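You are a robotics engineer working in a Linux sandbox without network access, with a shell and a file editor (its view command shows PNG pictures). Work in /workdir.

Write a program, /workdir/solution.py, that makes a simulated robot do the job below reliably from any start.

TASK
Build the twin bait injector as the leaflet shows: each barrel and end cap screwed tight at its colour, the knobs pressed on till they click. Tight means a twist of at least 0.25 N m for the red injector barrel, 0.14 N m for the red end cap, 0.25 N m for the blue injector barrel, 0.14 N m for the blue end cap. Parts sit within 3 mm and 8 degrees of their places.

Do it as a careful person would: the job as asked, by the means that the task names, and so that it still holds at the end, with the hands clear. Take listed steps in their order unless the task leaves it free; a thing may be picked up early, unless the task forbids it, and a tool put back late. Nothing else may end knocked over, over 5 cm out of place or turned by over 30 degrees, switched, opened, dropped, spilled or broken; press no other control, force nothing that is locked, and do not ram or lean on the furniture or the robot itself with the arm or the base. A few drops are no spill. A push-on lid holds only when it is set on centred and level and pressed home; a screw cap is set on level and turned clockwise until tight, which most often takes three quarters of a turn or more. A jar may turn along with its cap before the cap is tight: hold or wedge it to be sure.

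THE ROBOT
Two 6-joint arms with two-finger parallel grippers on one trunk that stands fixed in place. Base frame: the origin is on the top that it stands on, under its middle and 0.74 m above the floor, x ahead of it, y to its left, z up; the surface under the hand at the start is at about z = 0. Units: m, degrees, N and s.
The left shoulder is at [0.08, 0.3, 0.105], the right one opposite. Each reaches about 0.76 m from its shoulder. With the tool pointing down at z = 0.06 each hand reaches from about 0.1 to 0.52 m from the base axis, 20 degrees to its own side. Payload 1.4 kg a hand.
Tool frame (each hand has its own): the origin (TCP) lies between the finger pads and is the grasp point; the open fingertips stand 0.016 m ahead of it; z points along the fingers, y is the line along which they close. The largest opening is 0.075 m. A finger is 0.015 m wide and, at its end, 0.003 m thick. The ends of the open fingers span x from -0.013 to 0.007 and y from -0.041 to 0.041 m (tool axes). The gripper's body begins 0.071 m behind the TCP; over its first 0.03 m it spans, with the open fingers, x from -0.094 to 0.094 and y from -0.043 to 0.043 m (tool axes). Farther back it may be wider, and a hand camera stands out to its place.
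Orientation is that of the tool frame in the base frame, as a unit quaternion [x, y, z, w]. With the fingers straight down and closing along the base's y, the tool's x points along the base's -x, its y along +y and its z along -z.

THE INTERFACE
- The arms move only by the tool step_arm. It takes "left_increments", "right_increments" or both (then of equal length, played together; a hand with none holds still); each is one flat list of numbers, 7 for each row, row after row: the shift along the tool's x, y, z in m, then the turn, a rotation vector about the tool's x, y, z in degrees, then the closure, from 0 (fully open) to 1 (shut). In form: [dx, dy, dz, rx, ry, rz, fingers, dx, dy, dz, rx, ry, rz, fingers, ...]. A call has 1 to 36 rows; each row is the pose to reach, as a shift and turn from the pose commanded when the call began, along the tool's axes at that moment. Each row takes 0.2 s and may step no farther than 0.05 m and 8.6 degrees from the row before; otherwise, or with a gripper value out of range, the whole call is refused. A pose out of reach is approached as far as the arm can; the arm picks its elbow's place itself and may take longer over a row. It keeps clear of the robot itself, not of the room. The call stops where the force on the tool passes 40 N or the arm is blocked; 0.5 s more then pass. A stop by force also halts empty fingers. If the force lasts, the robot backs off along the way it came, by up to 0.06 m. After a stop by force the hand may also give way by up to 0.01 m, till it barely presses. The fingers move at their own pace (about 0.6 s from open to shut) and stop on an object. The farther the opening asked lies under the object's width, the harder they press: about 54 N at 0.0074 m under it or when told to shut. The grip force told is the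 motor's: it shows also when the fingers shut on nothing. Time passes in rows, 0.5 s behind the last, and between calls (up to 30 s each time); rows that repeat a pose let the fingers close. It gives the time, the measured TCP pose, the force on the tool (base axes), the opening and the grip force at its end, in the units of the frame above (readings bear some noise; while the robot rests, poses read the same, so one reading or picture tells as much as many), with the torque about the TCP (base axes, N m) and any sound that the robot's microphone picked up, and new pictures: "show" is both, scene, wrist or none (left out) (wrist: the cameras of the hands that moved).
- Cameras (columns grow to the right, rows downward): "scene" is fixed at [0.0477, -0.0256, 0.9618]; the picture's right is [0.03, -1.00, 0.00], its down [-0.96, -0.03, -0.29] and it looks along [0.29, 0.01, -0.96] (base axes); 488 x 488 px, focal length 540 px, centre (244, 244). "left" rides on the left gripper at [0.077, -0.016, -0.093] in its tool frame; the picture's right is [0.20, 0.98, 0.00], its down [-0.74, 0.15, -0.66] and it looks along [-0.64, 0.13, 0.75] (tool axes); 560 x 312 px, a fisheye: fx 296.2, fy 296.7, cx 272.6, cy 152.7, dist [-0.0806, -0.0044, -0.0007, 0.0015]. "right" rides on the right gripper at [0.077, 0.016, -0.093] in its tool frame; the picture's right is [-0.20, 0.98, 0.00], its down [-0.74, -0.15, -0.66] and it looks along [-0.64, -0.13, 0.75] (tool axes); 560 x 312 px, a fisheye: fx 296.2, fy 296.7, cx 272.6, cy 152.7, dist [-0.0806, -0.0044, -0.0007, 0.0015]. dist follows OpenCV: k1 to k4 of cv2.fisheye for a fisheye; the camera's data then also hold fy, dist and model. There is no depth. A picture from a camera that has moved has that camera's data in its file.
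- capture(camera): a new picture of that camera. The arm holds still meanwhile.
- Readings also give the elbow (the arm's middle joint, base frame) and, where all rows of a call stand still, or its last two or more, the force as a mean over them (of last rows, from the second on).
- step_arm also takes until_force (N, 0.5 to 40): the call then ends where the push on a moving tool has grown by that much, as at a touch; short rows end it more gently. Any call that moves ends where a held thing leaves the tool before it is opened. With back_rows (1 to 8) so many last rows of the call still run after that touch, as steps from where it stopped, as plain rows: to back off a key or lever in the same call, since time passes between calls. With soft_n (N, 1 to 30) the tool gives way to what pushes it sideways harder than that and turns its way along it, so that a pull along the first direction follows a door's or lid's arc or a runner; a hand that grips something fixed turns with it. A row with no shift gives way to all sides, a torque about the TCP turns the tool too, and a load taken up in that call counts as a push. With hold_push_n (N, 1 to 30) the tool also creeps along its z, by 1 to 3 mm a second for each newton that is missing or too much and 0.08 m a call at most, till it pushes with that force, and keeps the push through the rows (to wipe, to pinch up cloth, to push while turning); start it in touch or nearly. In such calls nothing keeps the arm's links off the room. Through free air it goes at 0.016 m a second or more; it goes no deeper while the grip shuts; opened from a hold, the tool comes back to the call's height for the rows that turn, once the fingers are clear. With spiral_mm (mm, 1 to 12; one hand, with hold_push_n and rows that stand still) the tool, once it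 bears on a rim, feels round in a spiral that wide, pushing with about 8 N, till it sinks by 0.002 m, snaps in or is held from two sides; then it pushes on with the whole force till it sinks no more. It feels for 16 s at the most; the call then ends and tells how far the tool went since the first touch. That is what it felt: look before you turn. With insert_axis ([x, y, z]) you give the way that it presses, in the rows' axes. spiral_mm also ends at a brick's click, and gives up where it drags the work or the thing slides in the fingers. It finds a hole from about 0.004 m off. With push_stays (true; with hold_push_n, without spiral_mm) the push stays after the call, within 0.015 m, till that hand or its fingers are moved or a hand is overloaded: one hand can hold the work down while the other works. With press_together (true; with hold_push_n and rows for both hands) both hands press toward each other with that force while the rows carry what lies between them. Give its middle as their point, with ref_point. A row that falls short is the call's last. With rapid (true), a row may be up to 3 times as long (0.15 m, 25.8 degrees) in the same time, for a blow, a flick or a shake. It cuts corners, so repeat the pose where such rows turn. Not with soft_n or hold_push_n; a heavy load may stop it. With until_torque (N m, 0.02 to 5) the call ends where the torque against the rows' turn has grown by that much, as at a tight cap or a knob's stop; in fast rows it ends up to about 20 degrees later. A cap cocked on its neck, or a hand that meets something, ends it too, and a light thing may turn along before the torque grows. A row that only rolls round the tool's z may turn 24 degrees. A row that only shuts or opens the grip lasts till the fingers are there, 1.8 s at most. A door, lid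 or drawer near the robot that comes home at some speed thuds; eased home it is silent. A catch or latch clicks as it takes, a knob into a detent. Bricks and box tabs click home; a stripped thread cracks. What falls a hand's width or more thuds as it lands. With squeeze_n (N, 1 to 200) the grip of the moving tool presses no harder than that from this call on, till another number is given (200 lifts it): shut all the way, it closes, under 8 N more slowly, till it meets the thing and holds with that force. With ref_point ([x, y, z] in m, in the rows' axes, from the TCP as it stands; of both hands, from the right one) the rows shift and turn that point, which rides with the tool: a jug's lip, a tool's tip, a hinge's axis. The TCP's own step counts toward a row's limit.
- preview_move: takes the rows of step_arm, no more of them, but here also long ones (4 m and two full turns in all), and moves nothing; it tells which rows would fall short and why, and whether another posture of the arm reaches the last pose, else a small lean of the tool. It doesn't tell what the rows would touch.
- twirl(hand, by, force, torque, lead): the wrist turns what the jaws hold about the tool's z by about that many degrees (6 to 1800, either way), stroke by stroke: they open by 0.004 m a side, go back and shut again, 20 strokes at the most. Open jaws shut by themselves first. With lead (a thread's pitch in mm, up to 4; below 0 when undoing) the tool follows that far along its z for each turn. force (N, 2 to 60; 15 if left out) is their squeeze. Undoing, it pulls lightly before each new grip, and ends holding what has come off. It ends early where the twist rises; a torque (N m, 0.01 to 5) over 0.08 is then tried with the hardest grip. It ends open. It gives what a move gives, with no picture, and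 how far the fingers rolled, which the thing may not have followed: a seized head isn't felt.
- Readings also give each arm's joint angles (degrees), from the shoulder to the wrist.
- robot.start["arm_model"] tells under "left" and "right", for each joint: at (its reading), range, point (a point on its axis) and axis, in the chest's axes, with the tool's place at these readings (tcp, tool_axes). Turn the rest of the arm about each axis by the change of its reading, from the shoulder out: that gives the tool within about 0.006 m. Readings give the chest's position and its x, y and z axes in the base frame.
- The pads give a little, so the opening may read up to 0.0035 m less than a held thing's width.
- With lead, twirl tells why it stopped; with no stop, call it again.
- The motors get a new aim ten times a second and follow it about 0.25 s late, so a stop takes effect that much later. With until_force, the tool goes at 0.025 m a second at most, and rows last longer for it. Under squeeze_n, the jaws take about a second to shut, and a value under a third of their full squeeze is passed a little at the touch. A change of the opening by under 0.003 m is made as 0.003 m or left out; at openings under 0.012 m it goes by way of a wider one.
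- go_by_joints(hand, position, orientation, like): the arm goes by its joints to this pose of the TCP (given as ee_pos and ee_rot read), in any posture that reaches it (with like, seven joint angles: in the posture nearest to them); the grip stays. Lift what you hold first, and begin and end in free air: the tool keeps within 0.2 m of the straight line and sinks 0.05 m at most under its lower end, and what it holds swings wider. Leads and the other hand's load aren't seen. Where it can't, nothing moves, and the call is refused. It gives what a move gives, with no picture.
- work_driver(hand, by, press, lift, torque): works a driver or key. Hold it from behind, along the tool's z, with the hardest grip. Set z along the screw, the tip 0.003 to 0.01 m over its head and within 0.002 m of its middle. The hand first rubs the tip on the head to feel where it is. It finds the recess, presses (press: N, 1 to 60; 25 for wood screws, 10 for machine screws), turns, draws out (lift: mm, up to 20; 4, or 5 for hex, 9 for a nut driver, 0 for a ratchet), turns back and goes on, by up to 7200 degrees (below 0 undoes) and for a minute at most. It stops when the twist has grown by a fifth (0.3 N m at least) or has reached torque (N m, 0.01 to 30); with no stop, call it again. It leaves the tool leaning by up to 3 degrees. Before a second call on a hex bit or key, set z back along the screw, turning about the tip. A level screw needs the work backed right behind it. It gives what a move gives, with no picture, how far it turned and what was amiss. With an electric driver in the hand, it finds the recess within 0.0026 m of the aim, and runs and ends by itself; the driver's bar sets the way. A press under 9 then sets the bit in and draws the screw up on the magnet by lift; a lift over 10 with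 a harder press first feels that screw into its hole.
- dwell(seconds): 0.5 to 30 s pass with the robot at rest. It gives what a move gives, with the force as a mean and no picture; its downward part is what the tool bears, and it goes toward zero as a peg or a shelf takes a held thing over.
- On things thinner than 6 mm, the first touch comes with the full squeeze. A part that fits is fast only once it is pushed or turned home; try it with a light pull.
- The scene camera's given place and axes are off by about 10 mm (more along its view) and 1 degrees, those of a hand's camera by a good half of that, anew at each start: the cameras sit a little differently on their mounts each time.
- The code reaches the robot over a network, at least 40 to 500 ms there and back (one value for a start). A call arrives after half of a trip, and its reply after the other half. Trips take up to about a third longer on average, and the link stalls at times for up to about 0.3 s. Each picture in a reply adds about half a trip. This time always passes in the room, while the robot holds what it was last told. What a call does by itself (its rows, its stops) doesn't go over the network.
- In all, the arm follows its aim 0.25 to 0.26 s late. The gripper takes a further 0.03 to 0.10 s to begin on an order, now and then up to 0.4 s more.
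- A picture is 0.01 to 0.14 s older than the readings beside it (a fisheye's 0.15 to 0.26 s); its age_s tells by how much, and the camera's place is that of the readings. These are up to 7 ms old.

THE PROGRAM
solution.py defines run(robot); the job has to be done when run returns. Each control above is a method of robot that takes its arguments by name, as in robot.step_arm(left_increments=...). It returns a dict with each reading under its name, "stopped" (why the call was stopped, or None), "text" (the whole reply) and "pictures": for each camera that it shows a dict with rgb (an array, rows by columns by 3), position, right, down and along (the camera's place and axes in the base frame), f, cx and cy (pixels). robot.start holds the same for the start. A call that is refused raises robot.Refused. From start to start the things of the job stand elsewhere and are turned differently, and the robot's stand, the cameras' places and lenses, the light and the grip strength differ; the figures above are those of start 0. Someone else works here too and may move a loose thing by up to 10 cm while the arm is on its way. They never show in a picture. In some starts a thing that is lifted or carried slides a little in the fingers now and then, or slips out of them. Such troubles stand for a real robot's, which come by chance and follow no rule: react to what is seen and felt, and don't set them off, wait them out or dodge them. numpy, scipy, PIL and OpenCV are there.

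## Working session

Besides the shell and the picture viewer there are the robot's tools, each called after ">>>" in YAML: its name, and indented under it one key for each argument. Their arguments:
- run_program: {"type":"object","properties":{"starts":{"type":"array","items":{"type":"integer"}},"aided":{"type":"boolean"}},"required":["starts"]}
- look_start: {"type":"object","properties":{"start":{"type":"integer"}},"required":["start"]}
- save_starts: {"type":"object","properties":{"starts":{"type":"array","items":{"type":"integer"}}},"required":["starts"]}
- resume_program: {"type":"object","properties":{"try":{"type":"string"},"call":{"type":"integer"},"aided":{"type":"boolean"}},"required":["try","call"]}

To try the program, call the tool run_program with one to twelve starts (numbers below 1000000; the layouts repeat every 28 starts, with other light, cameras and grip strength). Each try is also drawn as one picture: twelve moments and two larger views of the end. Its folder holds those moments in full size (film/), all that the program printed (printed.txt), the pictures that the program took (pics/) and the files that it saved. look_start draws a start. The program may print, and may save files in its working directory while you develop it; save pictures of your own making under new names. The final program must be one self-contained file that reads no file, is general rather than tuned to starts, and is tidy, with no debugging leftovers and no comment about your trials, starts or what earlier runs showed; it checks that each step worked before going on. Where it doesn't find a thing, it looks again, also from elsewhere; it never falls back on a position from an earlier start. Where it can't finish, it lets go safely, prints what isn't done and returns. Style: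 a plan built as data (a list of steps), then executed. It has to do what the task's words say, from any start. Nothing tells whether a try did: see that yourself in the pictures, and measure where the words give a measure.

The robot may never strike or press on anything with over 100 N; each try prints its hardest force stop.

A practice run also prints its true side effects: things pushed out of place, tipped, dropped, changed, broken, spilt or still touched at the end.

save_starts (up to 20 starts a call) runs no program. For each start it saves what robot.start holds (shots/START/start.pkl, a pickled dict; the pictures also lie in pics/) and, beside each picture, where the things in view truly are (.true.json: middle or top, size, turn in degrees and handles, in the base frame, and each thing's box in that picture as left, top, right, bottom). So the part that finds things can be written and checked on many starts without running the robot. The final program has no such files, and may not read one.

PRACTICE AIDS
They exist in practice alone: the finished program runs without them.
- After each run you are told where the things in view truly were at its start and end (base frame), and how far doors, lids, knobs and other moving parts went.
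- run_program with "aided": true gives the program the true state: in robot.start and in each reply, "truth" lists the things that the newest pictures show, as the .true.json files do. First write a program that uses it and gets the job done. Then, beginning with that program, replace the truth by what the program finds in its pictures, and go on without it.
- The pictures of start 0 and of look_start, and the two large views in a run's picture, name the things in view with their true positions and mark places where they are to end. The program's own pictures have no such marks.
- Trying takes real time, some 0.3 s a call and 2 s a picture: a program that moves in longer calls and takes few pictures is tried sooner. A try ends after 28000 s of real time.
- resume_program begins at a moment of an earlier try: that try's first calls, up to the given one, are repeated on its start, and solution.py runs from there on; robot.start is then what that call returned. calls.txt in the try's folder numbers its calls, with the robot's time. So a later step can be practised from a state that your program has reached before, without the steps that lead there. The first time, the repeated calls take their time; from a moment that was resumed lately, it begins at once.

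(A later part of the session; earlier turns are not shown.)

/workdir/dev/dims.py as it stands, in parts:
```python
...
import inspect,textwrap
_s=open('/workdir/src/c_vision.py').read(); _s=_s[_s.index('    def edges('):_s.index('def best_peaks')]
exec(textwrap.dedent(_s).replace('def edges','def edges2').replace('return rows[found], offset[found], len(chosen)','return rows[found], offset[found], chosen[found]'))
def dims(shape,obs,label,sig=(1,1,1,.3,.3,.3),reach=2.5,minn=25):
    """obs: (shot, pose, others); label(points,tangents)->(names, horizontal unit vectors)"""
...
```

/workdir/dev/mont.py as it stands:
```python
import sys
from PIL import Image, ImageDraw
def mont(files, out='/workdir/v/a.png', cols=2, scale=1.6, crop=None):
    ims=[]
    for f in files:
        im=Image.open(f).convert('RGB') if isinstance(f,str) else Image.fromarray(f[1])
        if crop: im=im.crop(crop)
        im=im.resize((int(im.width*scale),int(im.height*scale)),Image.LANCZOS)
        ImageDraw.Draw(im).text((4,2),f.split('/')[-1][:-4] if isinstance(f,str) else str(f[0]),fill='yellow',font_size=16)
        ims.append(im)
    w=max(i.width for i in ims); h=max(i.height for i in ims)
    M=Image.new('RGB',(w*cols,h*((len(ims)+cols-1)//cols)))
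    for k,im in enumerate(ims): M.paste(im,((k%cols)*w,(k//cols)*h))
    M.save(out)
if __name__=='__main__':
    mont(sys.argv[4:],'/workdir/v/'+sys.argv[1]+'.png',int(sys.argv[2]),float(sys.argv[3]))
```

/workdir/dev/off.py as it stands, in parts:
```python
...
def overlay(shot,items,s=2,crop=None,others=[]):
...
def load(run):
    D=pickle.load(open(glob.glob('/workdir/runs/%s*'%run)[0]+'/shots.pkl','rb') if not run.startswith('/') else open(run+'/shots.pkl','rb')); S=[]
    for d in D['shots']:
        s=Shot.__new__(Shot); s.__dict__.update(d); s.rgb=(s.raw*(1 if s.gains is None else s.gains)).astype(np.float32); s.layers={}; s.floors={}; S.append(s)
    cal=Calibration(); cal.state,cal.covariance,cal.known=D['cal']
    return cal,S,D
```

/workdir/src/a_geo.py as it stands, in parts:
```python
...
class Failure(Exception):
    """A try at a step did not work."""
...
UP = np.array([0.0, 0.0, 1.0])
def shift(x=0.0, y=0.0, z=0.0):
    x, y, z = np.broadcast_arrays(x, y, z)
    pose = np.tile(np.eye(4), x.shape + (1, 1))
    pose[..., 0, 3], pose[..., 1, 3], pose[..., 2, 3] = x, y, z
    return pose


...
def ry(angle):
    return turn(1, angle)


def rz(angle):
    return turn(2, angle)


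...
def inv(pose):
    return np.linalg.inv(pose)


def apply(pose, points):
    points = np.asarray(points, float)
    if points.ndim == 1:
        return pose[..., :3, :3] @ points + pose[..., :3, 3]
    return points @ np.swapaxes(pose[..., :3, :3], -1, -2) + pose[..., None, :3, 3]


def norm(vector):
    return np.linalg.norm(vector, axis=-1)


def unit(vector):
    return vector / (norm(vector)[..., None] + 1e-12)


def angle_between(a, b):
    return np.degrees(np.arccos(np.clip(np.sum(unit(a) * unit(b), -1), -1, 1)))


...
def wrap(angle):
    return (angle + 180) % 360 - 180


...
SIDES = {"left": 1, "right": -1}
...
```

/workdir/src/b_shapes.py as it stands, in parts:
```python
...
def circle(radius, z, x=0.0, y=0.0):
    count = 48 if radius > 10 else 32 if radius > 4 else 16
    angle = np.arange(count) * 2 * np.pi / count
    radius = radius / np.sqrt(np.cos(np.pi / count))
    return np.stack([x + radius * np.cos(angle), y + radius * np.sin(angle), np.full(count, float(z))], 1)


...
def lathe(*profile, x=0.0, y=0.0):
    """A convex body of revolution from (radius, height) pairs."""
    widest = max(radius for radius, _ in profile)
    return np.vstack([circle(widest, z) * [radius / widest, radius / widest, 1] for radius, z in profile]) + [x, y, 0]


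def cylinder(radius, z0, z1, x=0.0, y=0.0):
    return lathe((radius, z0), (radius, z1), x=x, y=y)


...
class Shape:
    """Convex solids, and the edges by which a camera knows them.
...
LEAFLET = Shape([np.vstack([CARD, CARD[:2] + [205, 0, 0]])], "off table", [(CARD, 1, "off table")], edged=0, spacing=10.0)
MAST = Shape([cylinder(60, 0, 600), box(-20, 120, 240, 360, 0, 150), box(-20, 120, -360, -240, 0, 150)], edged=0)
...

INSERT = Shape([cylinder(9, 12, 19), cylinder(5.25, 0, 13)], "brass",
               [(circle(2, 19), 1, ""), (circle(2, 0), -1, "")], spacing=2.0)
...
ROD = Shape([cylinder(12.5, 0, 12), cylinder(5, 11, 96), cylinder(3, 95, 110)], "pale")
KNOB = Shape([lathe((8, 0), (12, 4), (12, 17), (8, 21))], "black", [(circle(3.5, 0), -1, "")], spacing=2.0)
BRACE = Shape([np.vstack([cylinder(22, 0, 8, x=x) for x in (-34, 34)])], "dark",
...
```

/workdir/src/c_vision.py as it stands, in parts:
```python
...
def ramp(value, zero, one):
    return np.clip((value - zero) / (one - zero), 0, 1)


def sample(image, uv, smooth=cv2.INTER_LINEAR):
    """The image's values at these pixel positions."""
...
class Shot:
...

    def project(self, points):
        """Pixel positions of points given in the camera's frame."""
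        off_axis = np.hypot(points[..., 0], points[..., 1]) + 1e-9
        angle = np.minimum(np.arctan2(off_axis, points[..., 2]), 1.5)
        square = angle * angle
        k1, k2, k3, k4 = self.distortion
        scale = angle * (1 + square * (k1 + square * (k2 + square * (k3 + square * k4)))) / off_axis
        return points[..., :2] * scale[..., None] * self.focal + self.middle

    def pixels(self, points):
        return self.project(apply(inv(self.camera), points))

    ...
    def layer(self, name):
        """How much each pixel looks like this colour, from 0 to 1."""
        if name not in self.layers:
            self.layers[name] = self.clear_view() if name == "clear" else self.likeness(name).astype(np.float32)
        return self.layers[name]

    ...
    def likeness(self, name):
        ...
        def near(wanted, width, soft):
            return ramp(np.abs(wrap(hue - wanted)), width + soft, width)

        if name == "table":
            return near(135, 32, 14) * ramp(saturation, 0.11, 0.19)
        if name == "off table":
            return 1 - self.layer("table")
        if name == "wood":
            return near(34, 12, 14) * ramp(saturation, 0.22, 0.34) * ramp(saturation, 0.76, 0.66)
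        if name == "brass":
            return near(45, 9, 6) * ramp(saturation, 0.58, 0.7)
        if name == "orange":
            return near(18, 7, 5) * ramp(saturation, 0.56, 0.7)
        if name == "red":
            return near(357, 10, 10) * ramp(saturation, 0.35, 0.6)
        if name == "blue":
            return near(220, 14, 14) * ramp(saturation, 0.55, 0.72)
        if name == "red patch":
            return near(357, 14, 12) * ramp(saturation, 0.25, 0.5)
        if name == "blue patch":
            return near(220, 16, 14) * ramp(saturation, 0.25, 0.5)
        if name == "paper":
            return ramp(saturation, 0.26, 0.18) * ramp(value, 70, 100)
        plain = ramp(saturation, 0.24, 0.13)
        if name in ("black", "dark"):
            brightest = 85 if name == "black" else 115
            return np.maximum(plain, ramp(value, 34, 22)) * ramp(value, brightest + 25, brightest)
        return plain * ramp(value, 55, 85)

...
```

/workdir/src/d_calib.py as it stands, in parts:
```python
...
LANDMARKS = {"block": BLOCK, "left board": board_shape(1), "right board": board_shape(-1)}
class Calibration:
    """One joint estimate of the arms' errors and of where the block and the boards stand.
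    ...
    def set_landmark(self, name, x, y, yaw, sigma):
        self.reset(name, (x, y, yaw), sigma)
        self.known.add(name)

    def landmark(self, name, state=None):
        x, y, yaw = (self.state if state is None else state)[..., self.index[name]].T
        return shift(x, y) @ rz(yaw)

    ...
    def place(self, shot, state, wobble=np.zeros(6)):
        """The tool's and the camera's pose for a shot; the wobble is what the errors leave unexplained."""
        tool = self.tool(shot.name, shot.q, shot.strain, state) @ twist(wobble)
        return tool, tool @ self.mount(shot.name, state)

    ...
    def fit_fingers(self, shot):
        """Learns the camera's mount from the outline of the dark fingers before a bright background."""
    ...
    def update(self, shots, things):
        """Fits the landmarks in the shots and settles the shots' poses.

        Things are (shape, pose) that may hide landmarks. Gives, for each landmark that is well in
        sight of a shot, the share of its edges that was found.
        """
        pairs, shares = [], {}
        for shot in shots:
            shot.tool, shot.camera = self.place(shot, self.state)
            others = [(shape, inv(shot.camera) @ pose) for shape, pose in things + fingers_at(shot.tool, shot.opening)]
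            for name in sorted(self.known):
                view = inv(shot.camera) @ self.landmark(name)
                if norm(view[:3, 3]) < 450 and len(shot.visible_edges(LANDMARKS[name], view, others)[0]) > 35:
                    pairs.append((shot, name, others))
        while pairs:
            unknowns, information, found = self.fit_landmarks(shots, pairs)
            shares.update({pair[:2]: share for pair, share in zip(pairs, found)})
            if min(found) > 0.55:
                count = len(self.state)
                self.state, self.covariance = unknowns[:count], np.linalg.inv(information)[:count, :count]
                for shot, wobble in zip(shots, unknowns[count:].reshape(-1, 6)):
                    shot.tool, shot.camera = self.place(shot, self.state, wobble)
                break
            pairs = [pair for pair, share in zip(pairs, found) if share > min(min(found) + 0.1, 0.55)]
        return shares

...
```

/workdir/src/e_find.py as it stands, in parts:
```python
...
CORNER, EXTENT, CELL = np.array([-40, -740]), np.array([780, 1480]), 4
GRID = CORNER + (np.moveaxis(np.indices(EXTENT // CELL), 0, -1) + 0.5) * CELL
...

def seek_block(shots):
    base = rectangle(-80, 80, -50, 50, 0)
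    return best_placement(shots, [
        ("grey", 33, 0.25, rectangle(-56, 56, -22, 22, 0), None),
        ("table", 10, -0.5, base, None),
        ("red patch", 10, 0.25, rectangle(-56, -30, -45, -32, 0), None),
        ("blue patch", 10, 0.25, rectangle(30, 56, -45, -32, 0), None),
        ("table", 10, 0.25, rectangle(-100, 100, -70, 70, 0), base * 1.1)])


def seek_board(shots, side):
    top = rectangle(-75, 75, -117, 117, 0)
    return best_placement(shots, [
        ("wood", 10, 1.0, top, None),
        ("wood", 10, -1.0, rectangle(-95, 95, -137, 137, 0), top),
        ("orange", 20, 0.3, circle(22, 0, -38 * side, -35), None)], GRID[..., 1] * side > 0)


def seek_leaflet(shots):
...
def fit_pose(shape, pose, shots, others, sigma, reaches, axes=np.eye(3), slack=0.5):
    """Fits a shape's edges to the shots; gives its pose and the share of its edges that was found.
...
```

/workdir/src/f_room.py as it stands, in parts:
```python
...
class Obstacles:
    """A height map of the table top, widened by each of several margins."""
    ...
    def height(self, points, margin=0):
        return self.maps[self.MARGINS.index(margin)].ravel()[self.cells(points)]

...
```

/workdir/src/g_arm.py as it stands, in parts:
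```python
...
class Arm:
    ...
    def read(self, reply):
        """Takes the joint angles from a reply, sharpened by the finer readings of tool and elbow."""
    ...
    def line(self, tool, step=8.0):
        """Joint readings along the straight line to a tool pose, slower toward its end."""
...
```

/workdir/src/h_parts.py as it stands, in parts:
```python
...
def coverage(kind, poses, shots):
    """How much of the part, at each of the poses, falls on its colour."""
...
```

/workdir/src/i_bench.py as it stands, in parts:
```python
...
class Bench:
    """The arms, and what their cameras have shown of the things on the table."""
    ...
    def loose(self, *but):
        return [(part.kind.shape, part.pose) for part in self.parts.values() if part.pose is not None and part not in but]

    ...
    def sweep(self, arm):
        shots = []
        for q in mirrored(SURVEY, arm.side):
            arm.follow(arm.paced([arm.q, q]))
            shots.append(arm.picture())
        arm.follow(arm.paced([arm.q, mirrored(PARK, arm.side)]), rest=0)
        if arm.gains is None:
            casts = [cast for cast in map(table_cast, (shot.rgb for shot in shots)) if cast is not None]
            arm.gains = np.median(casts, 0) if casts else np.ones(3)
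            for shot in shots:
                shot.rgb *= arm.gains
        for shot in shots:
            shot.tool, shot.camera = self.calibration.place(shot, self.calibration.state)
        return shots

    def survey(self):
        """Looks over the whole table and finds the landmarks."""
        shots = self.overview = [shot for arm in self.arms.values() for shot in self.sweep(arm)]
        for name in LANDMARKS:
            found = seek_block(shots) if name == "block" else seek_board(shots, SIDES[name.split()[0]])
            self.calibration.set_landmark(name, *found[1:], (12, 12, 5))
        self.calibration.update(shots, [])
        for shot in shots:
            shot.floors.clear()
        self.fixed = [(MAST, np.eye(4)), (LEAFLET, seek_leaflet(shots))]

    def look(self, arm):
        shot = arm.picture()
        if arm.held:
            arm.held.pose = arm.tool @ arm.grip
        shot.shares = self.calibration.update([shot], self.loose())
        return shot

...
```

View /workdir/v/a.png

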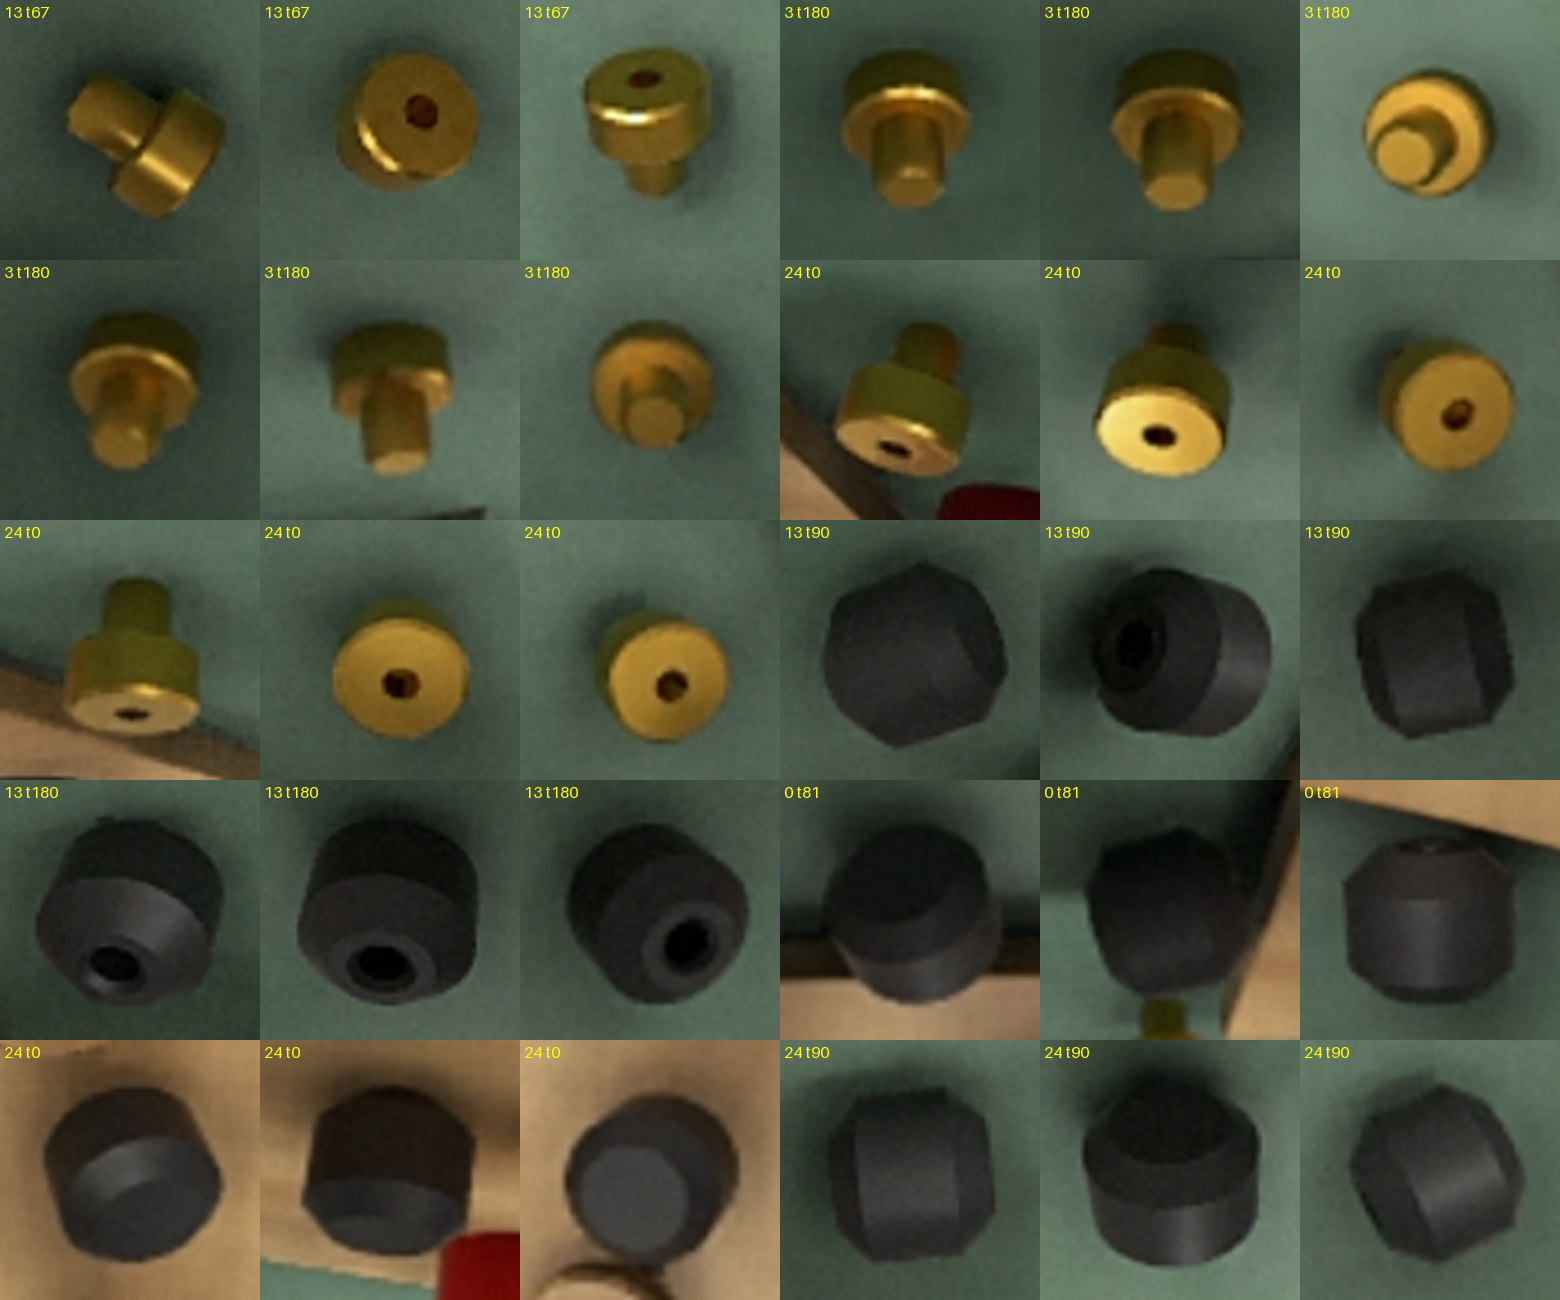

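```bash
cd /workdir; python3 - <<'E'
p='/workdir/src/b_shapes.py'; s=open(p).read()
a=s.index('INSERT = '); b=s.index('RING = ')
s=s[:a]+'''INSERT = Shape([cylinder(9, 11, 19), lathe((4, 0), (5.2, 1.2), (5.2, 12))], "brass", [(circle(2.2, 19), 1, "")], spacing=2.0)
'''+s[b:]
s=s.replace('lathe((8, 0), (12, 4), (12, 17), (8, 21))','lathe((6.5, 0), (12, 5), (12, 17.5), (8.5, 21))')
open(p,'w').write(s)
E
cat > dev/prof.py <<'E'
exec(open('/workdir/dev/off.py').read())
def kind_of(n):
    for k in KINDS:
        if all(w in n.split() for w in k.split()) and not ('brace' in n and k!='brace'): return k
def gauge(cal,S):
    T={t['name']:t for s in S if s.truth for t in s.truth}
    A=np.array([T[n]['centre'][:2] for n in ('blending block','barrel brace','link bar')])*1000
    B=np.array([cal.landmark('block')[:2,3],apply(cal.landmark('left board'),[0,-92,0])[:2],apply(cal.landmark('right board'),[0,-92,0])[:2]])
    a,b=A-A.mean(0),B-B.mean(0); th=np.degrees(np.arctan2((a[:,0]*b[:,1]-a[:,1]*b[:,0]).sum(),(a*b).sum()))
    return shift(*B.mean(0))@rz(th)@shift(*-A.mean(0))
RUNS=('013_start13','014_start0','014_start3','014_start24')
def loaded():
    R=[]
    for run in RUNS:
        cal,S,D=load(run)
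        for s in S:
            if s.camera is not None: cal.update([s],[]) 
        R.append((run,cal,S,D,gauge(cal,S)))
    return R
if __name__=='__main__':
    O=[]
    for run,cal,S,D,G in loaded():
        for i,t in enumerate(D['extra']):
            k=kind_of(t['name']); K=KINDS[k]; sh=[s for s in S if s.tag==i]; c=np.array(t['centre'])*1000
            C=[G@shift(*c)@rz(y)@ry(t['tilt'])@shift(*-K.shape.centre) for y in ([t['yaw']] if t['tilt'] in(0,180) else range(0,360,15))]
            F=[fit_pose(K.shape,P,sh,[],(1,1,1,1,1,6),(3,3,3,3,2,1.5)) for P in C]; pose,sc=max(F,key=lambda f:f[1])
            print('%-12s %-11s sc %.2f'%(run,k,sc),apply(pose,K.shape.centre)-apply(G,c),'tilt %.0f/%d'%(angle_between(pose[:3,2],UP),t['tilt']),'cov %.2f'%coverage(K,pose,sh))
            O.append((k,pose,sh,t,run))
    for o in O:
        for s in o[2]: s.layers={}
    pickle.dump(O,open('/tmp/O.pkl','wb'))
E
python3 dev/prof.py | sort -k2,3 | cut -c10- | awk '{printf "%s%s", $0, (NR%2?"   |   ":"\n")}'
cat > /tmp/a.py <<'E'
exec(open('/workdir/dev/off.py').read())
O=pickle.load(open('/tmp/O.pkl','rb'))
for k in KINDS:
    for run in sorted({o[4] for o in O}):
        V=[]
        for kk,pose,sh,t,r in O:
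            if kk==k and r==run:
                for s in sh:
                    s.layer('table'); uv=s.pixels(apply(pose,KINDS[k].core)); V.append(sample(s.layers['hsv'],uv,cv2.INTER_NEAREST)[sample(s.layer('clear'),uv)>.5])
        V=np.vstack(V); h0={'red':0,'blu':220,'ins':45,'rin':18}.get(k[:3],0); V[:,0]=wrap(V[:,0]-h0)+h0
        print('%-11s'%k,run[9:].ljust(2),'H',np.percentile(V[:,0],[10,50,90]).round(),'S',np.percentile(V[:,1],[10,50,90]),'V',np.percentile(V[:,2],[10,50,90]).round())
E
python3 /tmp/a.py
```

```text
0   blue barrel sc 0.55 [ 0.53 -0.84 -0.47] tilt 0/0 cov 0.56   |   3   blue barrel sc 0.14 [-1.06 -1.23 -1.2 ] tilt 93/94 cov 0.00
0   blue cap    sc 0.74 [ 0.53 -0.84 -0.17] tilt 1/0 cov 0.57   |   3   blue cap    sc 0.13 [ 2.64  0.32 -1.59] tilt 1/0 cov 0.00
0   brace       sc 0.61 [-0.22  0.94  0.51] tilt 0/0 cov 0.53   |   3   brace       sc 0.13 [-0.15 -0.7   0.52] tilt 3/0 cov 0.55
0   insert      sc 0.71 [ 0.61 -1.75 -0.53] tilt 2/0 cov 0.40   |   0   insert      sc 0.73 [ 0.76  0.45 -0.23] tilt 1/0 cov 0.49
3   insert      sc 0.06 [ 1.27 -0.16 -1.33] tilt 179/180 cov 0.00   |   3   insert      sc 0.08 [ 1.79  0.36 -0.62] tilt 179/180 cov 0.00
0   knob        sc 0.56 [ 0.49  0.9  -0.19] tilt 82/81 cov 0.86   |   0   knob        sc 0.64 [-0.01 -0.74 -0.65] tilt 1/0 cov 0.92
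3   knob        sc 0.22 [ 0.3  -0.04 -0.45] tilt 0/0 cov 0.12   |   3   knob        sc 0.27 [ 1.71  2.68 -1.43] tilt 1/0 cov 0.00
0   link        sc 0.87 [-0.17 -0.84  0.42] tilt 0/0 cov 0.57   |   3   link        sc 0.19 [-1.12  0.69 -0.45] tilt 2/0 cov 0.18
0   red barrel  sc 0.52 [ 0.61  0.94 -0.37] tilt 94/94 cov 0.84   |   3   red barrel  sc 0.10 [-0.55 -0.6  -2.03] tilt 94/94 cov 0.13
0   red cap     sc 0.62 [-0.54  0.66 -0.39] tilt 0/0 cov 0.79   |   3   red cap     sc 0.06 [1.41 1.   1.29] tilt 1/0 cov 0.02
0   ring        sc 0.58 [-0.34  0.93 -0.32] tilt 1/0 cov 0.94   |   0   ring        sc 0.66 [ 0.42 -0.93 -0.06] tilt 1/0 cov 0.90
3   ring        sc 0.04 [ 0.59  0.14 -1.36] tilt 1/0 cov 0.00   |   3   ring        sc 0.21 [ 1.09 -0.38  0.97] tilt 1/0 cov 0.00
0   rod         sc 0.43 [0.06 0.25 0.32] tilt 1/0 cov 0.73   |   0   rod         sc 0.49 [ 0.37 -0.7   0.43] tilt 0/0 cov 0.62
3   rod         sc 0.15 [ 0.36  0.45 -1.13] tilt 1/0 cov 0.60   |   3   rod         sc 0.19 [-0.34  0.76 -0.04] tilt 3/0 cov 0.32
13  blue barrel sc 0.57 [ 0.73 -1.28 -0.69] tilt 0/0 cov 0.59   |   24  blue barrel sc 0.50 [ 0.5  -1.05  0.07] tilt 96/96 cov 0.66
13  blue cap    sc 0.78 [ 0.32 -1.64 -0.69] tilt 1/0 cov 0.59   |   24  blue cap    sc 0.74 [ 0.71 -1.07 -0.11] tilt 22/22 cov 0.62
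13  brace       sc 0.60 [0.17 0.97 0.41] tilt 0/0 cov 0.52   |   24  brace       sc 0.57 [-0.1   0.55  0.23] tilt 0/0 cov 0.62
13  insert      sc 0.67 [ 0.04 -1.61 -0.31] tilt 1/0 cov 0.61   |   13  insert      sc 0.69 [-0.1   0.39 -0.62] tilt 65/67 cov 0.70
24  insert      sc 0.70 [ 0.51 -0.81 -0.45] tilt 0/0 cov 0.60   |   24  insert      sc 0.70 [0.45 1.57 0.07] tilt 1/0 cov 0.60
13  knob        sc 0.60 [-0.72 -0.56  0.2 ] tilt 179/180 cov 0.89   |   13  knob        sc 0.69 [-0.3   0.93 -0.34] tilt 91/90 cov 0.87
24  knob        sc 0.70 [ 0.27 -0.37 -0.23] tilt 90/90 cov 0.88   |   24  knob        sc 0.75 [ 0.46  1.13 -0.71] tilt 0/0 cov 0.40
13  link        sc 0.95 [-0.12 -1.62  0.17] tilt 0/0 cov 0.40   |   24  link        sc 0.90 [-0.7  -1.18  0.29] tilt 1/0 cov 0.56
13  red barrel  sc 0.61 [ 0.65  0.39 -1.  ] tilt 0/0 cov 0.75   |   24  red barrel  sc 0.58 [ 0.71  1.14 -1.04] tilt 0/0 cov 0.77
13  red cap     sc 0.68 [ 0.53  1.16 -0.57] tilt 0/0 cov 0.78   |   24  red cap     sc 0.68 [ 0.42  1.7  -0.2 ] tilt 1/0 cov 0.79
13  ring        sc 0.61 [-0.37 -1.57 -0.45] tilt 1/0 cov 0.93   |   13  ring        sc 0.63 [-0.36  1.02 -0.4 ] tilt 1/0 cov 0.94
24  ring        sc 0.60 [ 0.16 -0.86 -0.32] tilt 1/0 cov 0.91   |   24  ring        sc 0.64 [-0.09  1.67 -0.43] tilt 1/0 cov 0.92
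13  rod         sc 0.45 [-0.22  0.49  0.04] tilt 0/0 cov 0.58   |   13  rod         sc 0.49 [ 0.38 -0.61  0.25] tilt 1/0 cov 0.60
24  rod         sc 0.47 [-0.15  0.73  0.96] tilt 1/0 cov 0.53   |   24  rod         sc 0.52 [ 0.27 -1.13  0.17] tilt 0/0 cov 0.54
insert      13 H [40. 45. 60.] S [0.57 0.74 0.82] V [ 47.  77. 116.]
insert      0  H [40. 48. 62.] S [0.5  0.67 0.78] V [ 51. 100. 229.]
insert      24 H [40. 44. 64.] S [0.54 0.71 0.8 ] V [ 55.  87. 166.]
insert      3  H [ 32.  42. 116.] S [0.14 0.21 0.52] V [ 40.  81. 165.]
ring        13 H [17. 18. 20.] S [0.72 0.79 0.84] V [104. 157. 202.]
ring        0  H [17. 18. 20.] S [0.71 0.77 0.83] V [ 97. 156. 196.]
ring        24 H [17. 18. 21.] S [0.69 0.78 0.83] V [106. 170. 215.]
ring        3  H [ 32.  34. 129.] S [0.17 0.27 0.49] V [ 82. 120. 176.]
rod         13 H [20. 42. 72.] S [0.04 0.12 0.36] V [ 81. 110. 193.]
rod         0  H [33. 44. 73.] S [0.07 0.11 0.28] V [ 71. 130. 211.]
rod         24 H [31. 43. 57.] S [0.07 0.13 0.4 ] V [ 69. 124. 211.]
rod         3  H [ 30.  79. 127.] S [0.1  0.18 0.49] V [ 90. 122. 188.]
knob        13 H [ 33.  62. 102.] S [0.05 0.11 0.21] V [20. 34. 49.]
knob        0  H [ 31.  59. 105.] S [0.05 0.1  0.18] V [21. 39. 58.]
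knob        24 H [ 31.  45. 101.] S [0.04 0.12 0.44] V [31. 45. 67.]
knob        3  H [17. 32. 46.] S [0.18 0.47 0.8 ] V [ 60. 155. 194.]
brace       13 H [31. 36. 62.] S [0.04 0.2  0.46] V [30. 44. 68.]
brace       0  H [28. 36. 61.] S [0.05 0.19 0.48] V [27. 48. 68.]
brace       24 H [31. 42. 65.] S [0.03 0.08 0.4 ] V [49. 69. 98.]
brace       3  H [ 30.  63. 126.] S [0.04 0.17 0.42] V [ 43. 108. 132.]
link        13 H [32. 35. 60.] S [0.03 0.41 0.47] V [ 86. 112. 177.]
link        0  H [33. 47. 70.] S [0.03 0.07 0.46] V [103. 136. 245.]
link        24 H [-128.   34.   72.] S [0.03 0.08 0.44] V [123. 158. 262.]
link        3  H [ 30.  32. 121.] S [0.16 0.42 0.51] V [ 46. 129. 159.]
red barrel  13 H [ 0.  4. 16.] S [0.58 0.83 0.94] V [ 59.  97. 129.]
red barrel  0  H [-1.  1. 16.] S [0.5  0.82 0.86] V [ 50.  90. 122.]
red barrel  24 H [ 0.  5. 16.] S [0.55 0.83 0.94] V [ 76. 116. 145.]
red barrel  3  H [  2. 124. 127.] S [0.16 0.19 0.68] V [102. 115. 138.]
blue barrel 13 H [215. 220. 237.] S [0.29 0.7  0.84] V [45. 65. 98.]
blue barrel 0  H [214. 220. 241.] S [0.19 0.71 0.84] V [ 56.  82. 143.]
blue barrel 24 H [214. 219. 222.] S [0.41 0.75 0.82] V [ 64. 105. 191.]
blue barrel 3  H [125. 130. 132.] S [0.19 0.2  0.22] V [114. 116. 118.]
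red cap     13 H [-1.  1. 26.] S [0.44 0.8  0.86] V [ 47. 101. 189.]
red cap     0  H [-0.  3. 16.] S [0.7  0.79 0.92] V [ 87. 119. 201.]
red cap     24 H [-1.  2. 18.] S [0.47 0.71 0.88] V [ 50. 107. 249.]
red cap     3  H [ 33. 126. 129.] S [0.18 0.2  0.48] V [ 99. 116. 162.]
blue cap    13 H [217. 220. 369.] S [0.22 0.72 0.85] V [ 47.  79. 246.]
blue cap    0  H [216. 222. 339.] S [0.18 0.68 0.79] V [ 49. 103. 221.]
blue cap    24 H [212. 219. 224.] S [0.46 0.75 0.82] V [ 54.  97. 140.]
blue cap    3  H [125. 392. 394.] S [0.18 0.43 0.49] V [ 85. 128. 169.]
```

```bash
cd /workdir; cat > /tmp/a.py <<'E'
exec(open('/workdir/dev/off.py').read())
cal,S,D=load('014_start3'); sv=[s for s in S if s.tag=='survey']
for n in LANDMARKS: print(n,cal.state[cal.index[n]])
mont([(i,overlay(sv[i],[(LANDMARKS[n],cal.landmark(n)) for n in LANDMARKS],1)) for i in (0,5,6,7,11,12)],cols=3,scale=1)
for side in (1,-1): print(seek_board(sv,side))
E
python3 /tmp/a.py
```

```text
block [526. 194. 276.]
left board [292.31 314.07 242.42]
right board [ 358.6  -227.27  282.47]
(np.float32(0.8442443), np.float64(294.0), np.float64(314.0), 240)
(np.float32(0.8773705), np.float64(358.0), np.float64(-226.0), 282)
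```

View /workdir/v/a.png

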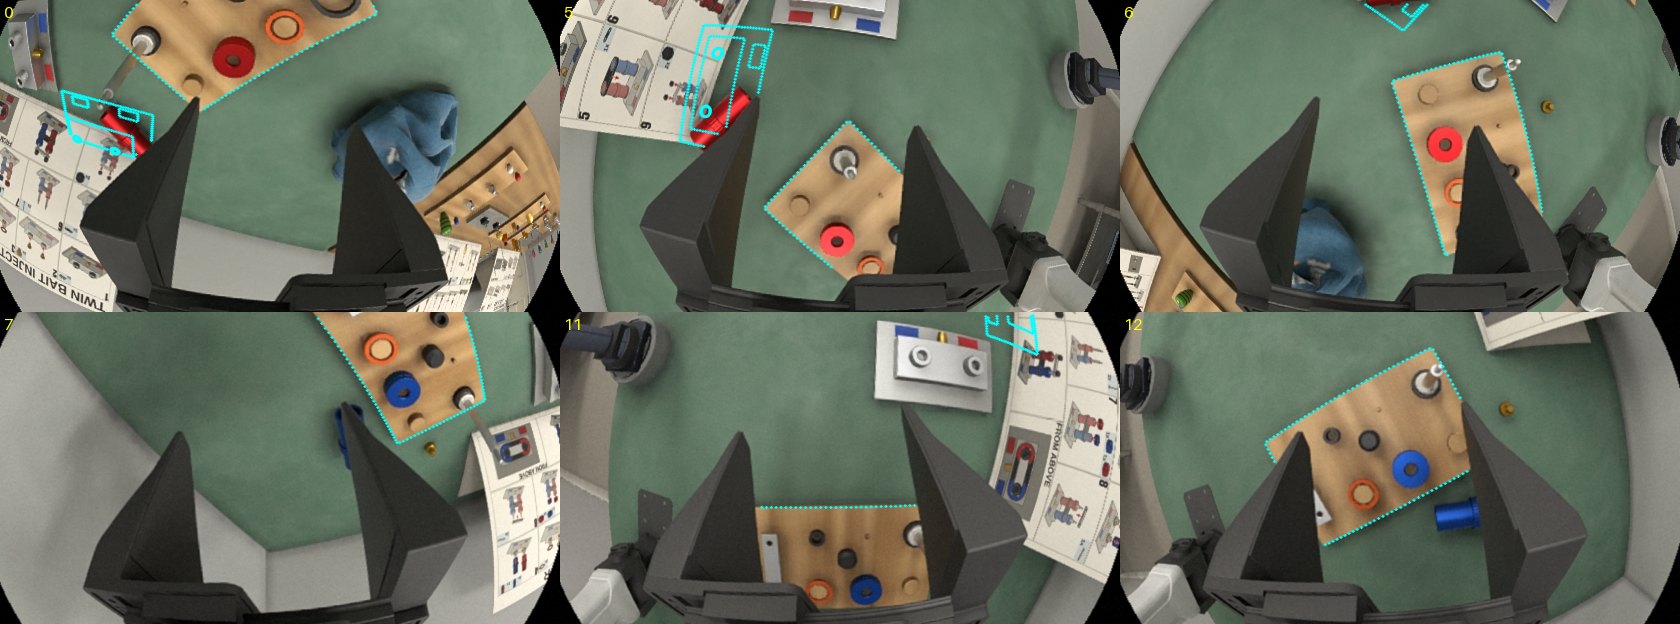

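```bash
cd /workdir; python3 - <<'E'
p='/workdir/src/e_find.py'; s=open(p).read()
s=s.replace('def seek_block(shots):','def seek_block(shots, allowed):').replace('base * 1.1)])','base * 1.1)], allowed)')
s=s.replace('def seek_board(shots, side):','def seek_board(shots, allowed, side):').replace('GRID[..., 1] * side > 0)','allowed & (GRID[..., 1] * side > 0))')
open(p,'w').write(s)
p='/workdir/src/i_bench.py'; s=open(p).read()
a=s.index('    def survey(self)'); b=s.index('    def look(self')
s=s[:a]+'''    def find_landmarks(self, names, shots):
        """Finds these landmarks anew; a place whose edges do not fit is passed over for the next best."""
        calibration, others = self.calibration, self.fixed + self.loose()
        allowed = {name: Obstacles(self.fixed, 0 * self.clutter).height(GRID, 16) == 0 for name in names}
        state, covariance = calibration.state.copy(), calibration.covariance.copy()
        for _ in range(4):
            calibration.state, calibration.covariance = state.copy(), covariance.copy()
            for name in names:
                found = (seek_block(shots, allowed[name]) if name == "block"
                         else seek_board(shots, allowed[name], SIDES[name.split()[0]]))
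                calibration.set_landmark(name, *found[1:], (12, 12, 5))
            shares = calibration.update(shots, others)
            doubtful = [name for name in names if sum(shares.get((shot, name), 0) > 0.6 for shot in shots) < 2]
            if not doubtful:
                return
            for name in doubtful:
                allowed[name] &= norm(GRID - calibration.landmark(name)[:2, 3]) > 30
        calibration.state, calibration.covariance = state, covariance
        calibration.known -= set(names)
        raise Failure(f"the {doubtful[0]} was not found")

    def survey(self):
        """Looks over the whole table and finds the landmarks."""
        self.overview = [shot for arm in self.arms.values() for shot in self.sweep(arm)]
        self.understand(self.overview)

    def understand(self, shots):
        self.find_landmarks(["left board", "right board"], shots)
        self.fixed = [(MAST, np.eye(4)), (LEAFLET, seek_leaflet(shots))]
        self.find_landmarks(["block"], shots)

'''+s[b:]
open(p,'w').write(s)
p='/workdir/src/d_calib.py'; s=open(p).read()
s=s.replace('''        for shot in shots:
            shot.tool, shot.camera = self.place(shot, self.state)
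''','''        for shot in shots:
            shot.settle(*self.place(shot, self.state))
''').replace("shot.tool, shot.camera = self.place(shot, self.state, wobble)","shot.settle(*self.place(shot, self.state, wobble))")
open(p,'w').write(s)
p='/workdir/src/i_bench.py'; s=open(p).read()
s=s.replace("shot.tool, shot.camera = self.calibration.place(shot, self.calibration.state)","shot.settle(*self.calibration.place(shot, self.calibration.state))")
open(p,'w').write(s)
p='/workdir/src/c_vision.py'; s=open(p).read()
s=s.replace('''    def project(self''','''    def settle(self, tool, camera):
        self.tool, self.camera, self.floors = tool, camera, {}

    def project(self''')
a=s.index('        if name == "brass":'); b=s.index('        if name == "red patch"')
s=s[:a]+'''        if name == "brass":
            return np.maximum(near(52, 13, 5) * ramp(saturation, 0.52, 0.64),
                              near(55, 9, 5) * ramp(saturation, 0.25, 0.4) * ramp(value, 170, 210))
        if name == "orange":
            return near(18, 5, 5) * ramp(saturation, 0.52, 0.66)
        if name == "red":
            return near(358, 9, 7) * ramp(saturation, 0.3, 0.55)
        if name == "blue":
            return near(228, 14, 7) * ramp(saturation, 0.3, 0.55)
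'''+s[b:]
s=s.replace('''            brightest = 85 if name == "black" else 115
            return np.maximum(plain, ramp(value, 34, 22)) * ramp(value, brightest + 25, brightest)''','''            brightest = 80 if name == "black" else 110
            return np.maximum(plain * ramp(value, brightest + 25, brightest),
                              near(35, 30, 30) * ramp(saturation, 0.65, 0.55) * ramp(value, 62, 45))''')
open(p,'w').write(s)
E
cat >> dev/off.py <<'E'
def bench_from(run):
    _,S,D=load(run); b=Bench.__new__(Bench); b.calibration=Calibration(); b.parts={}; b.arms={}; b.fixed=[(MAST,np.eye(4))]; b.clutter=np.zeros(EXTENT,np.float32)
    for s in S:
        if s.tag=='park': b.calibration.fit_fingers(s)
    b.overview=[s for s in S if s.tag=='survey']
    for s in b.overview: s.settle(*b.calibration.place(s,b.calibration.state))
    b.understand(b.overview); return b,S,D
E
python3 - <<'E'
p='/workdir/dev/prof.py'; s=open(p).read()
s=s.replace("cal,S,D=load(run)\n","b,S,D=bench_from(run); cal=b.calibration\n").replace("if s.camera is not None:","if isinstance(s.tag,int):").replace("s.layers={}","s.layers={}; s.floors={}")
open(p,'w').write(s)
E
time python3 dev/prof.py | sort -k2,3 | cut -c10- | grep '^3'
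cat > dev/dims2.py <<'E'
exec(open('/workdir/dev/off.py').read()); exec(open('/workdir/dev/dims.py').read())
O=pickle.load(open('/tmp/O.pkl','rb'))
for k in sys.argv[1:]:
    obs=[(s,pose,[]) for kk,pose,sh,t,r in O if k in kk for s in sh]; K=[v for n,v in KINDS.items() if k in n][0]; print(k)
    dims(K.shape,obs,round_label if K.round else flat_label,sig=(.4,.4,.4,.4,.4,.4),minn=30)
E
python3 dev/dims2.py insert ring barrel cap rod knob brace link
```

```text
3   blue barrel sc 0.45 [ 0.26 -2.02 -0.38] tilt 94/94 cov 0.79
3   blue cap    sc 0.72 [ 1.09 -0.91 -1.06] tilt 0/0 cov 0.70
3   brace       sc 0.66 [-0.46  0.86  0.28] tilt 0/0 cov 0.80
3   insert      sc 0.71 [ 0.87 -1.09 -0.3 ] tilt 180/180 cov 0.76
3   insert      sc 0.72 [ 0.07 -0.57 -0.64] tilt 180/180 cov 0.85
3   knob        sc 0.65 [-0.04  0.27 -0.39] tilt 0/0 cov 0.92
3   knob        sc 0.73 [ 0.33 -1.06 -0.89] tilt 1/0 cov 0.87
3   link        sc 0.91 [-0.1  -1.11  0.39] tilt 0/0 cov 0.44
3   red barrel  sc 0.51 [0.58 0.6  0.11] tilt 94/94 cov 0.87
3   red cap     sc 0.65 [ 0.22  1.   -0.11] tilt 0/0 cov 0.78
3   ring        sc 0.62 [ 0.16 -1.17 -0.3 ] tilt 1/0 cov 0.94
3   ring        sc 0.68 [-0.05  0.35 -0.53] tilt 1/0 cov 0.94
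3   rod         sc 0.44 [ 0.98 -0.9  -0.15] tilt 0/0 cov 0.62
3   rod         sc 0.45 [0.03 0.62 0.49] tilt 0/0 cov 0.56
insert
  rim r2.0 z19.0         n= 272 out  0.08(0.03) up  0.40(0.12) mad 0.34 in 0.97
  rim r4.0 z0.0          n= 282 out -0.12(0.04) up  0.09(0.12) mad 0.28 in 0.89
  rim r5.0 z1.2          n= 344 out -0.36(0.06) up -0.13(0.14) mad 0.67 in 0.65
  rim r9.0 z11.0         n= 430 out -0.03(0.04) up  0.00(0.12) mad 0.39 in 0.81
  rim r9.0 z19.0         n= 650 out -0.16(0.03) up -0.25(0.12) mad 0.57 in 0.72
  side r5.0              n= 107 out -0.31(0.05) up -0.00(2.00) mad 0.38 in 0.85
  side r9.0              n= 191 out -0.14(0.04) up -0.00(2.00) mad 0.60 in 0.69
ring
  rim r13.5 z4.0         n=1152 out -0.58(0.02) up -0.00(0.12) mad 0.39 in 0.80
  rim r18.0 z0.0         n= 487 out -0.28(0.06) up  1.08(0.15) mad 0.55 in 0.73
  rim r18.0 z4.0         n=1152 out  0.06(0.03) up  0.11(0.12) mad 0.43 in 0.82
  side r18.0             n=  48 out -0.01(0.08) up -0.00(2.00) mad 0.36 in 0.81
barrel
  rim r13.5 z0.0         n= 190 out  0.97(0.16) up -0.30(0.15) mad 0.64 in 0.66
  rim r13.5 z85.0        n= 659 out -0.50(0.04) up -0.24(0.12) mad 0.49 in 0.71
  rim r16.5 z0.0         n= 608 out -0.46(0.08) up  0.18(0.13) mad 0.40 in 0.80
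  rim r16.5 z85.0        n= 884 out -0.04(0.04) up -0.13(0.11) mad 0.50 in 0.77
  rim r18.0 z28.0        n= 384 out  0.38(0.09) up  1.36(0.14) mad 0.97 in 0.54
  rim r19.5 z40.0        n= 499 out -0.14(0.07) up  1.28(0.13) mad 0.61 in 0.69
  rim r19.5 z43.0        n= 626 out -0.32(0.05) up -0.66(0.13) mad 0.84 in 0.59
  side r16.5             n= 996 out -0.13(0.03) up -0.00(2.00) mad 0.47 in 0.80
  side r18.0             n= 117 out  0.89(0.13) up  0.00(2.00) mad 1.14 in 0.48
  side r19.5             n=  47 out -0.25(0.13) up  0.00(2.00) mad 0.58 in 0.85
cap
  rim r21.0 z0.0         n= 484 out -0.18(0.06) up  1.19(0.15) mad 0.33 in 0.92
  rim r21.0 z16.0        n=1150 out -0.21(0.03) up  0.60(0.12) mad 0.34 in 0.87
  rim r6.5 z16.0         n= 767 out  0.01(0.03) up -0.19(0.12) mad 0.50 in 0.69
  side r21.0             n= 240 out -0.12(0.04) up  0.00(2.00) mad 0.29 in 0.85
rod
  rim r12.5 z0.0         n= 361 out -0.87(0.11) up -1.61(0.35) mad 1.08 in 0.49
  rim r12.5 z12.0        n= 958 out  0.06(0.03) up  0.38(0.15) mad 0.21 in 0.95
  rim r3.0 z110.0        n= 349 out -0.10(0.05) up -0.18(0.13) mad 0.86 in 0.55
  rim r5.0 z96.0         n= 426 out -0.25(0.06) up -0.15(0.15) mad 1.84 in 0.29
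  side r12.5             n= 186 out -0.06(0.06) up -0.00(2.00) mad 0.36 in 0.83
  side r3.0              n= 233 out -0.10(0.04) up  0.00(2.00) mad 0.53 in 0.72
  side r5.0              n=1229 out  0.90(0.02) up  0.00(2.00) mad 0.43 in 0.75
knob
  cone z0                n=  84 out -0.05(1.48) up  0.06(1.35) mad 0.45 in 0.90
  cone z1                n=  58 out -0.17(1.42) up -0.17(1.42) mad 0.26 in 0.93
  rim r12.0 z17.5        n= 721 out  0.02(0.03) up -0.17(0.11) mad 0.28 in 0.88
  rim r12.0 z5.0         n= 573 out -0.02(0.03) up  0.25(0.11) mad 0.27 in 0.85
  rim r3.5 z0.0          n= 117 out  0.76(0.11) up  0.03(0.13) mad 0.80 in 0.56
  rim r6.5 z0.0          n= 406 out  0.46(0.05) up  0.25(0.11) mad 0.35 in 0.80
  rim r8.5 z21.0         n= 706 out -0.48(0.03) up  0.38(0.10) mad 0.31 in 0.84
  side r12.0             n= 284 out -0.10(0.03) up -0.00(2.00) mad 0.30 in 0.88
brace
  arc r18 z8.0           n=1088 out -0.83(0.03) up  0.45(0.15) mad 0.27 in 0.95
  arc r22 z0.0           n= 163 out -0.22(0.10) up  0.41(0.25) mad 0.24 in 1.00
  arc r22 z8.0           n= 511 out -0.14(0.05) up  0.41(0.16) mad 0.23 in 0.93
  post                   n=  63 out -0.24(0.09) up  0.00(2.00) mad 0.20 in 0.95
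  y=22 z0.0              n= 220 out  0.01(0.12) up  0.44(0.33) mad 0.13 in 0.99
  y=22 z8.0              n= 518 out  0.07(0.04) up  0.43(0.16) mad 0.14 in 0.95
link
  arc r4 z8.0            n= 384 out -0.20(0.03) up  0.28(0.16) mad 0.31 in 0.97
  post                   n=  76 out -0.16(0.12) up -0.00(2.00) mad 0.67 in 0.61
  x=46 z0.0              n=  51 out -0.08(0.17) up  0.39(0.38) mad 0.21 in 0.90
  x=46 z8.0              n= 158 out  0.01(0.07) up  0.28(0.18) mad 0.20 in 0.99
  y=10 z0.0              n= 361 out -0.24(0.08) up  0.35(0.23) mad 0.18 in 0.99
  y=10 z8.0              n= 737 out -0.10(0.03) up  0.18(0.17) mad 0.22 in 0.99
real	0m40.980s
user	0m48.687s
sys	0m2.211s
```

```bash
cd /workdir; cat > /tmp/a.py <<'E'
exec(open('/workdir/dev/off.py').read())
O=pickle.load(open('/tmp/O.pkl','rb')); out=[]
def rect(s,pose,r,z0,z1,k=7):
    eye=apply(inv(pose),s.camera[:3,3]); u=unit(np.cross(UP,eye)); zz,rr=np.meshgrid(np.arange(z1,z0,-1/k),np.arange(-r,r,1/k),indexing='ij')
    P=rr[...,None]*u+zz[...,None]*UP; im=np.clip(sample(s.rgb,s.pixels(apply(pose,P.reshape(-1,3))).reshape(P.shape[:2]+(2,)),cv2.INTER_CUBIC)*1.3,0,255).astype(np.uint8).copy()
    for z in range(0,int(z1),5):
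        y=int((z1-z)*k); cv2.line(im,(0,y),(12,y),(255,255,0),1); cv2.putText(im,str(z),(14,y+4),0,.38,(255,255,0),1)
    for x in range(-20,21,5): cv2.line(im,(int((x+r)*k),0),(int((x+r)*k),10),(255,255,0),1)
    return im
L=[(abs(angle_between(s.camera[:3,3]-apply(pose,[0,0,45]),pose[:3,2])-90),k,pose,s) for k,pose,sh,t,r in O for s in sh if 'barrel' in k]; L.sort(key=lambda a:a[0])
out+=[('%d'%a,rect(s,p,25,-5,115)) for a,k,p,s in L[:3]]
L=[(abs(angle_between(s.camera[:3,3]-apply(pose,[0,0,100]),pose[:3,2])-90),k,pose,s) for k,pose,sh,t,r in O for s in sh if 'rod' in k]; L.sort(key=lambda a:a[0])
out+=[('%d'%a,rect(s,p,25,-5,115)) for a,k,p,s in L[:2]]
mont(out,cols=5,scale=1)
E
python3 /tmp/a.py
```

```text
(no output)
```

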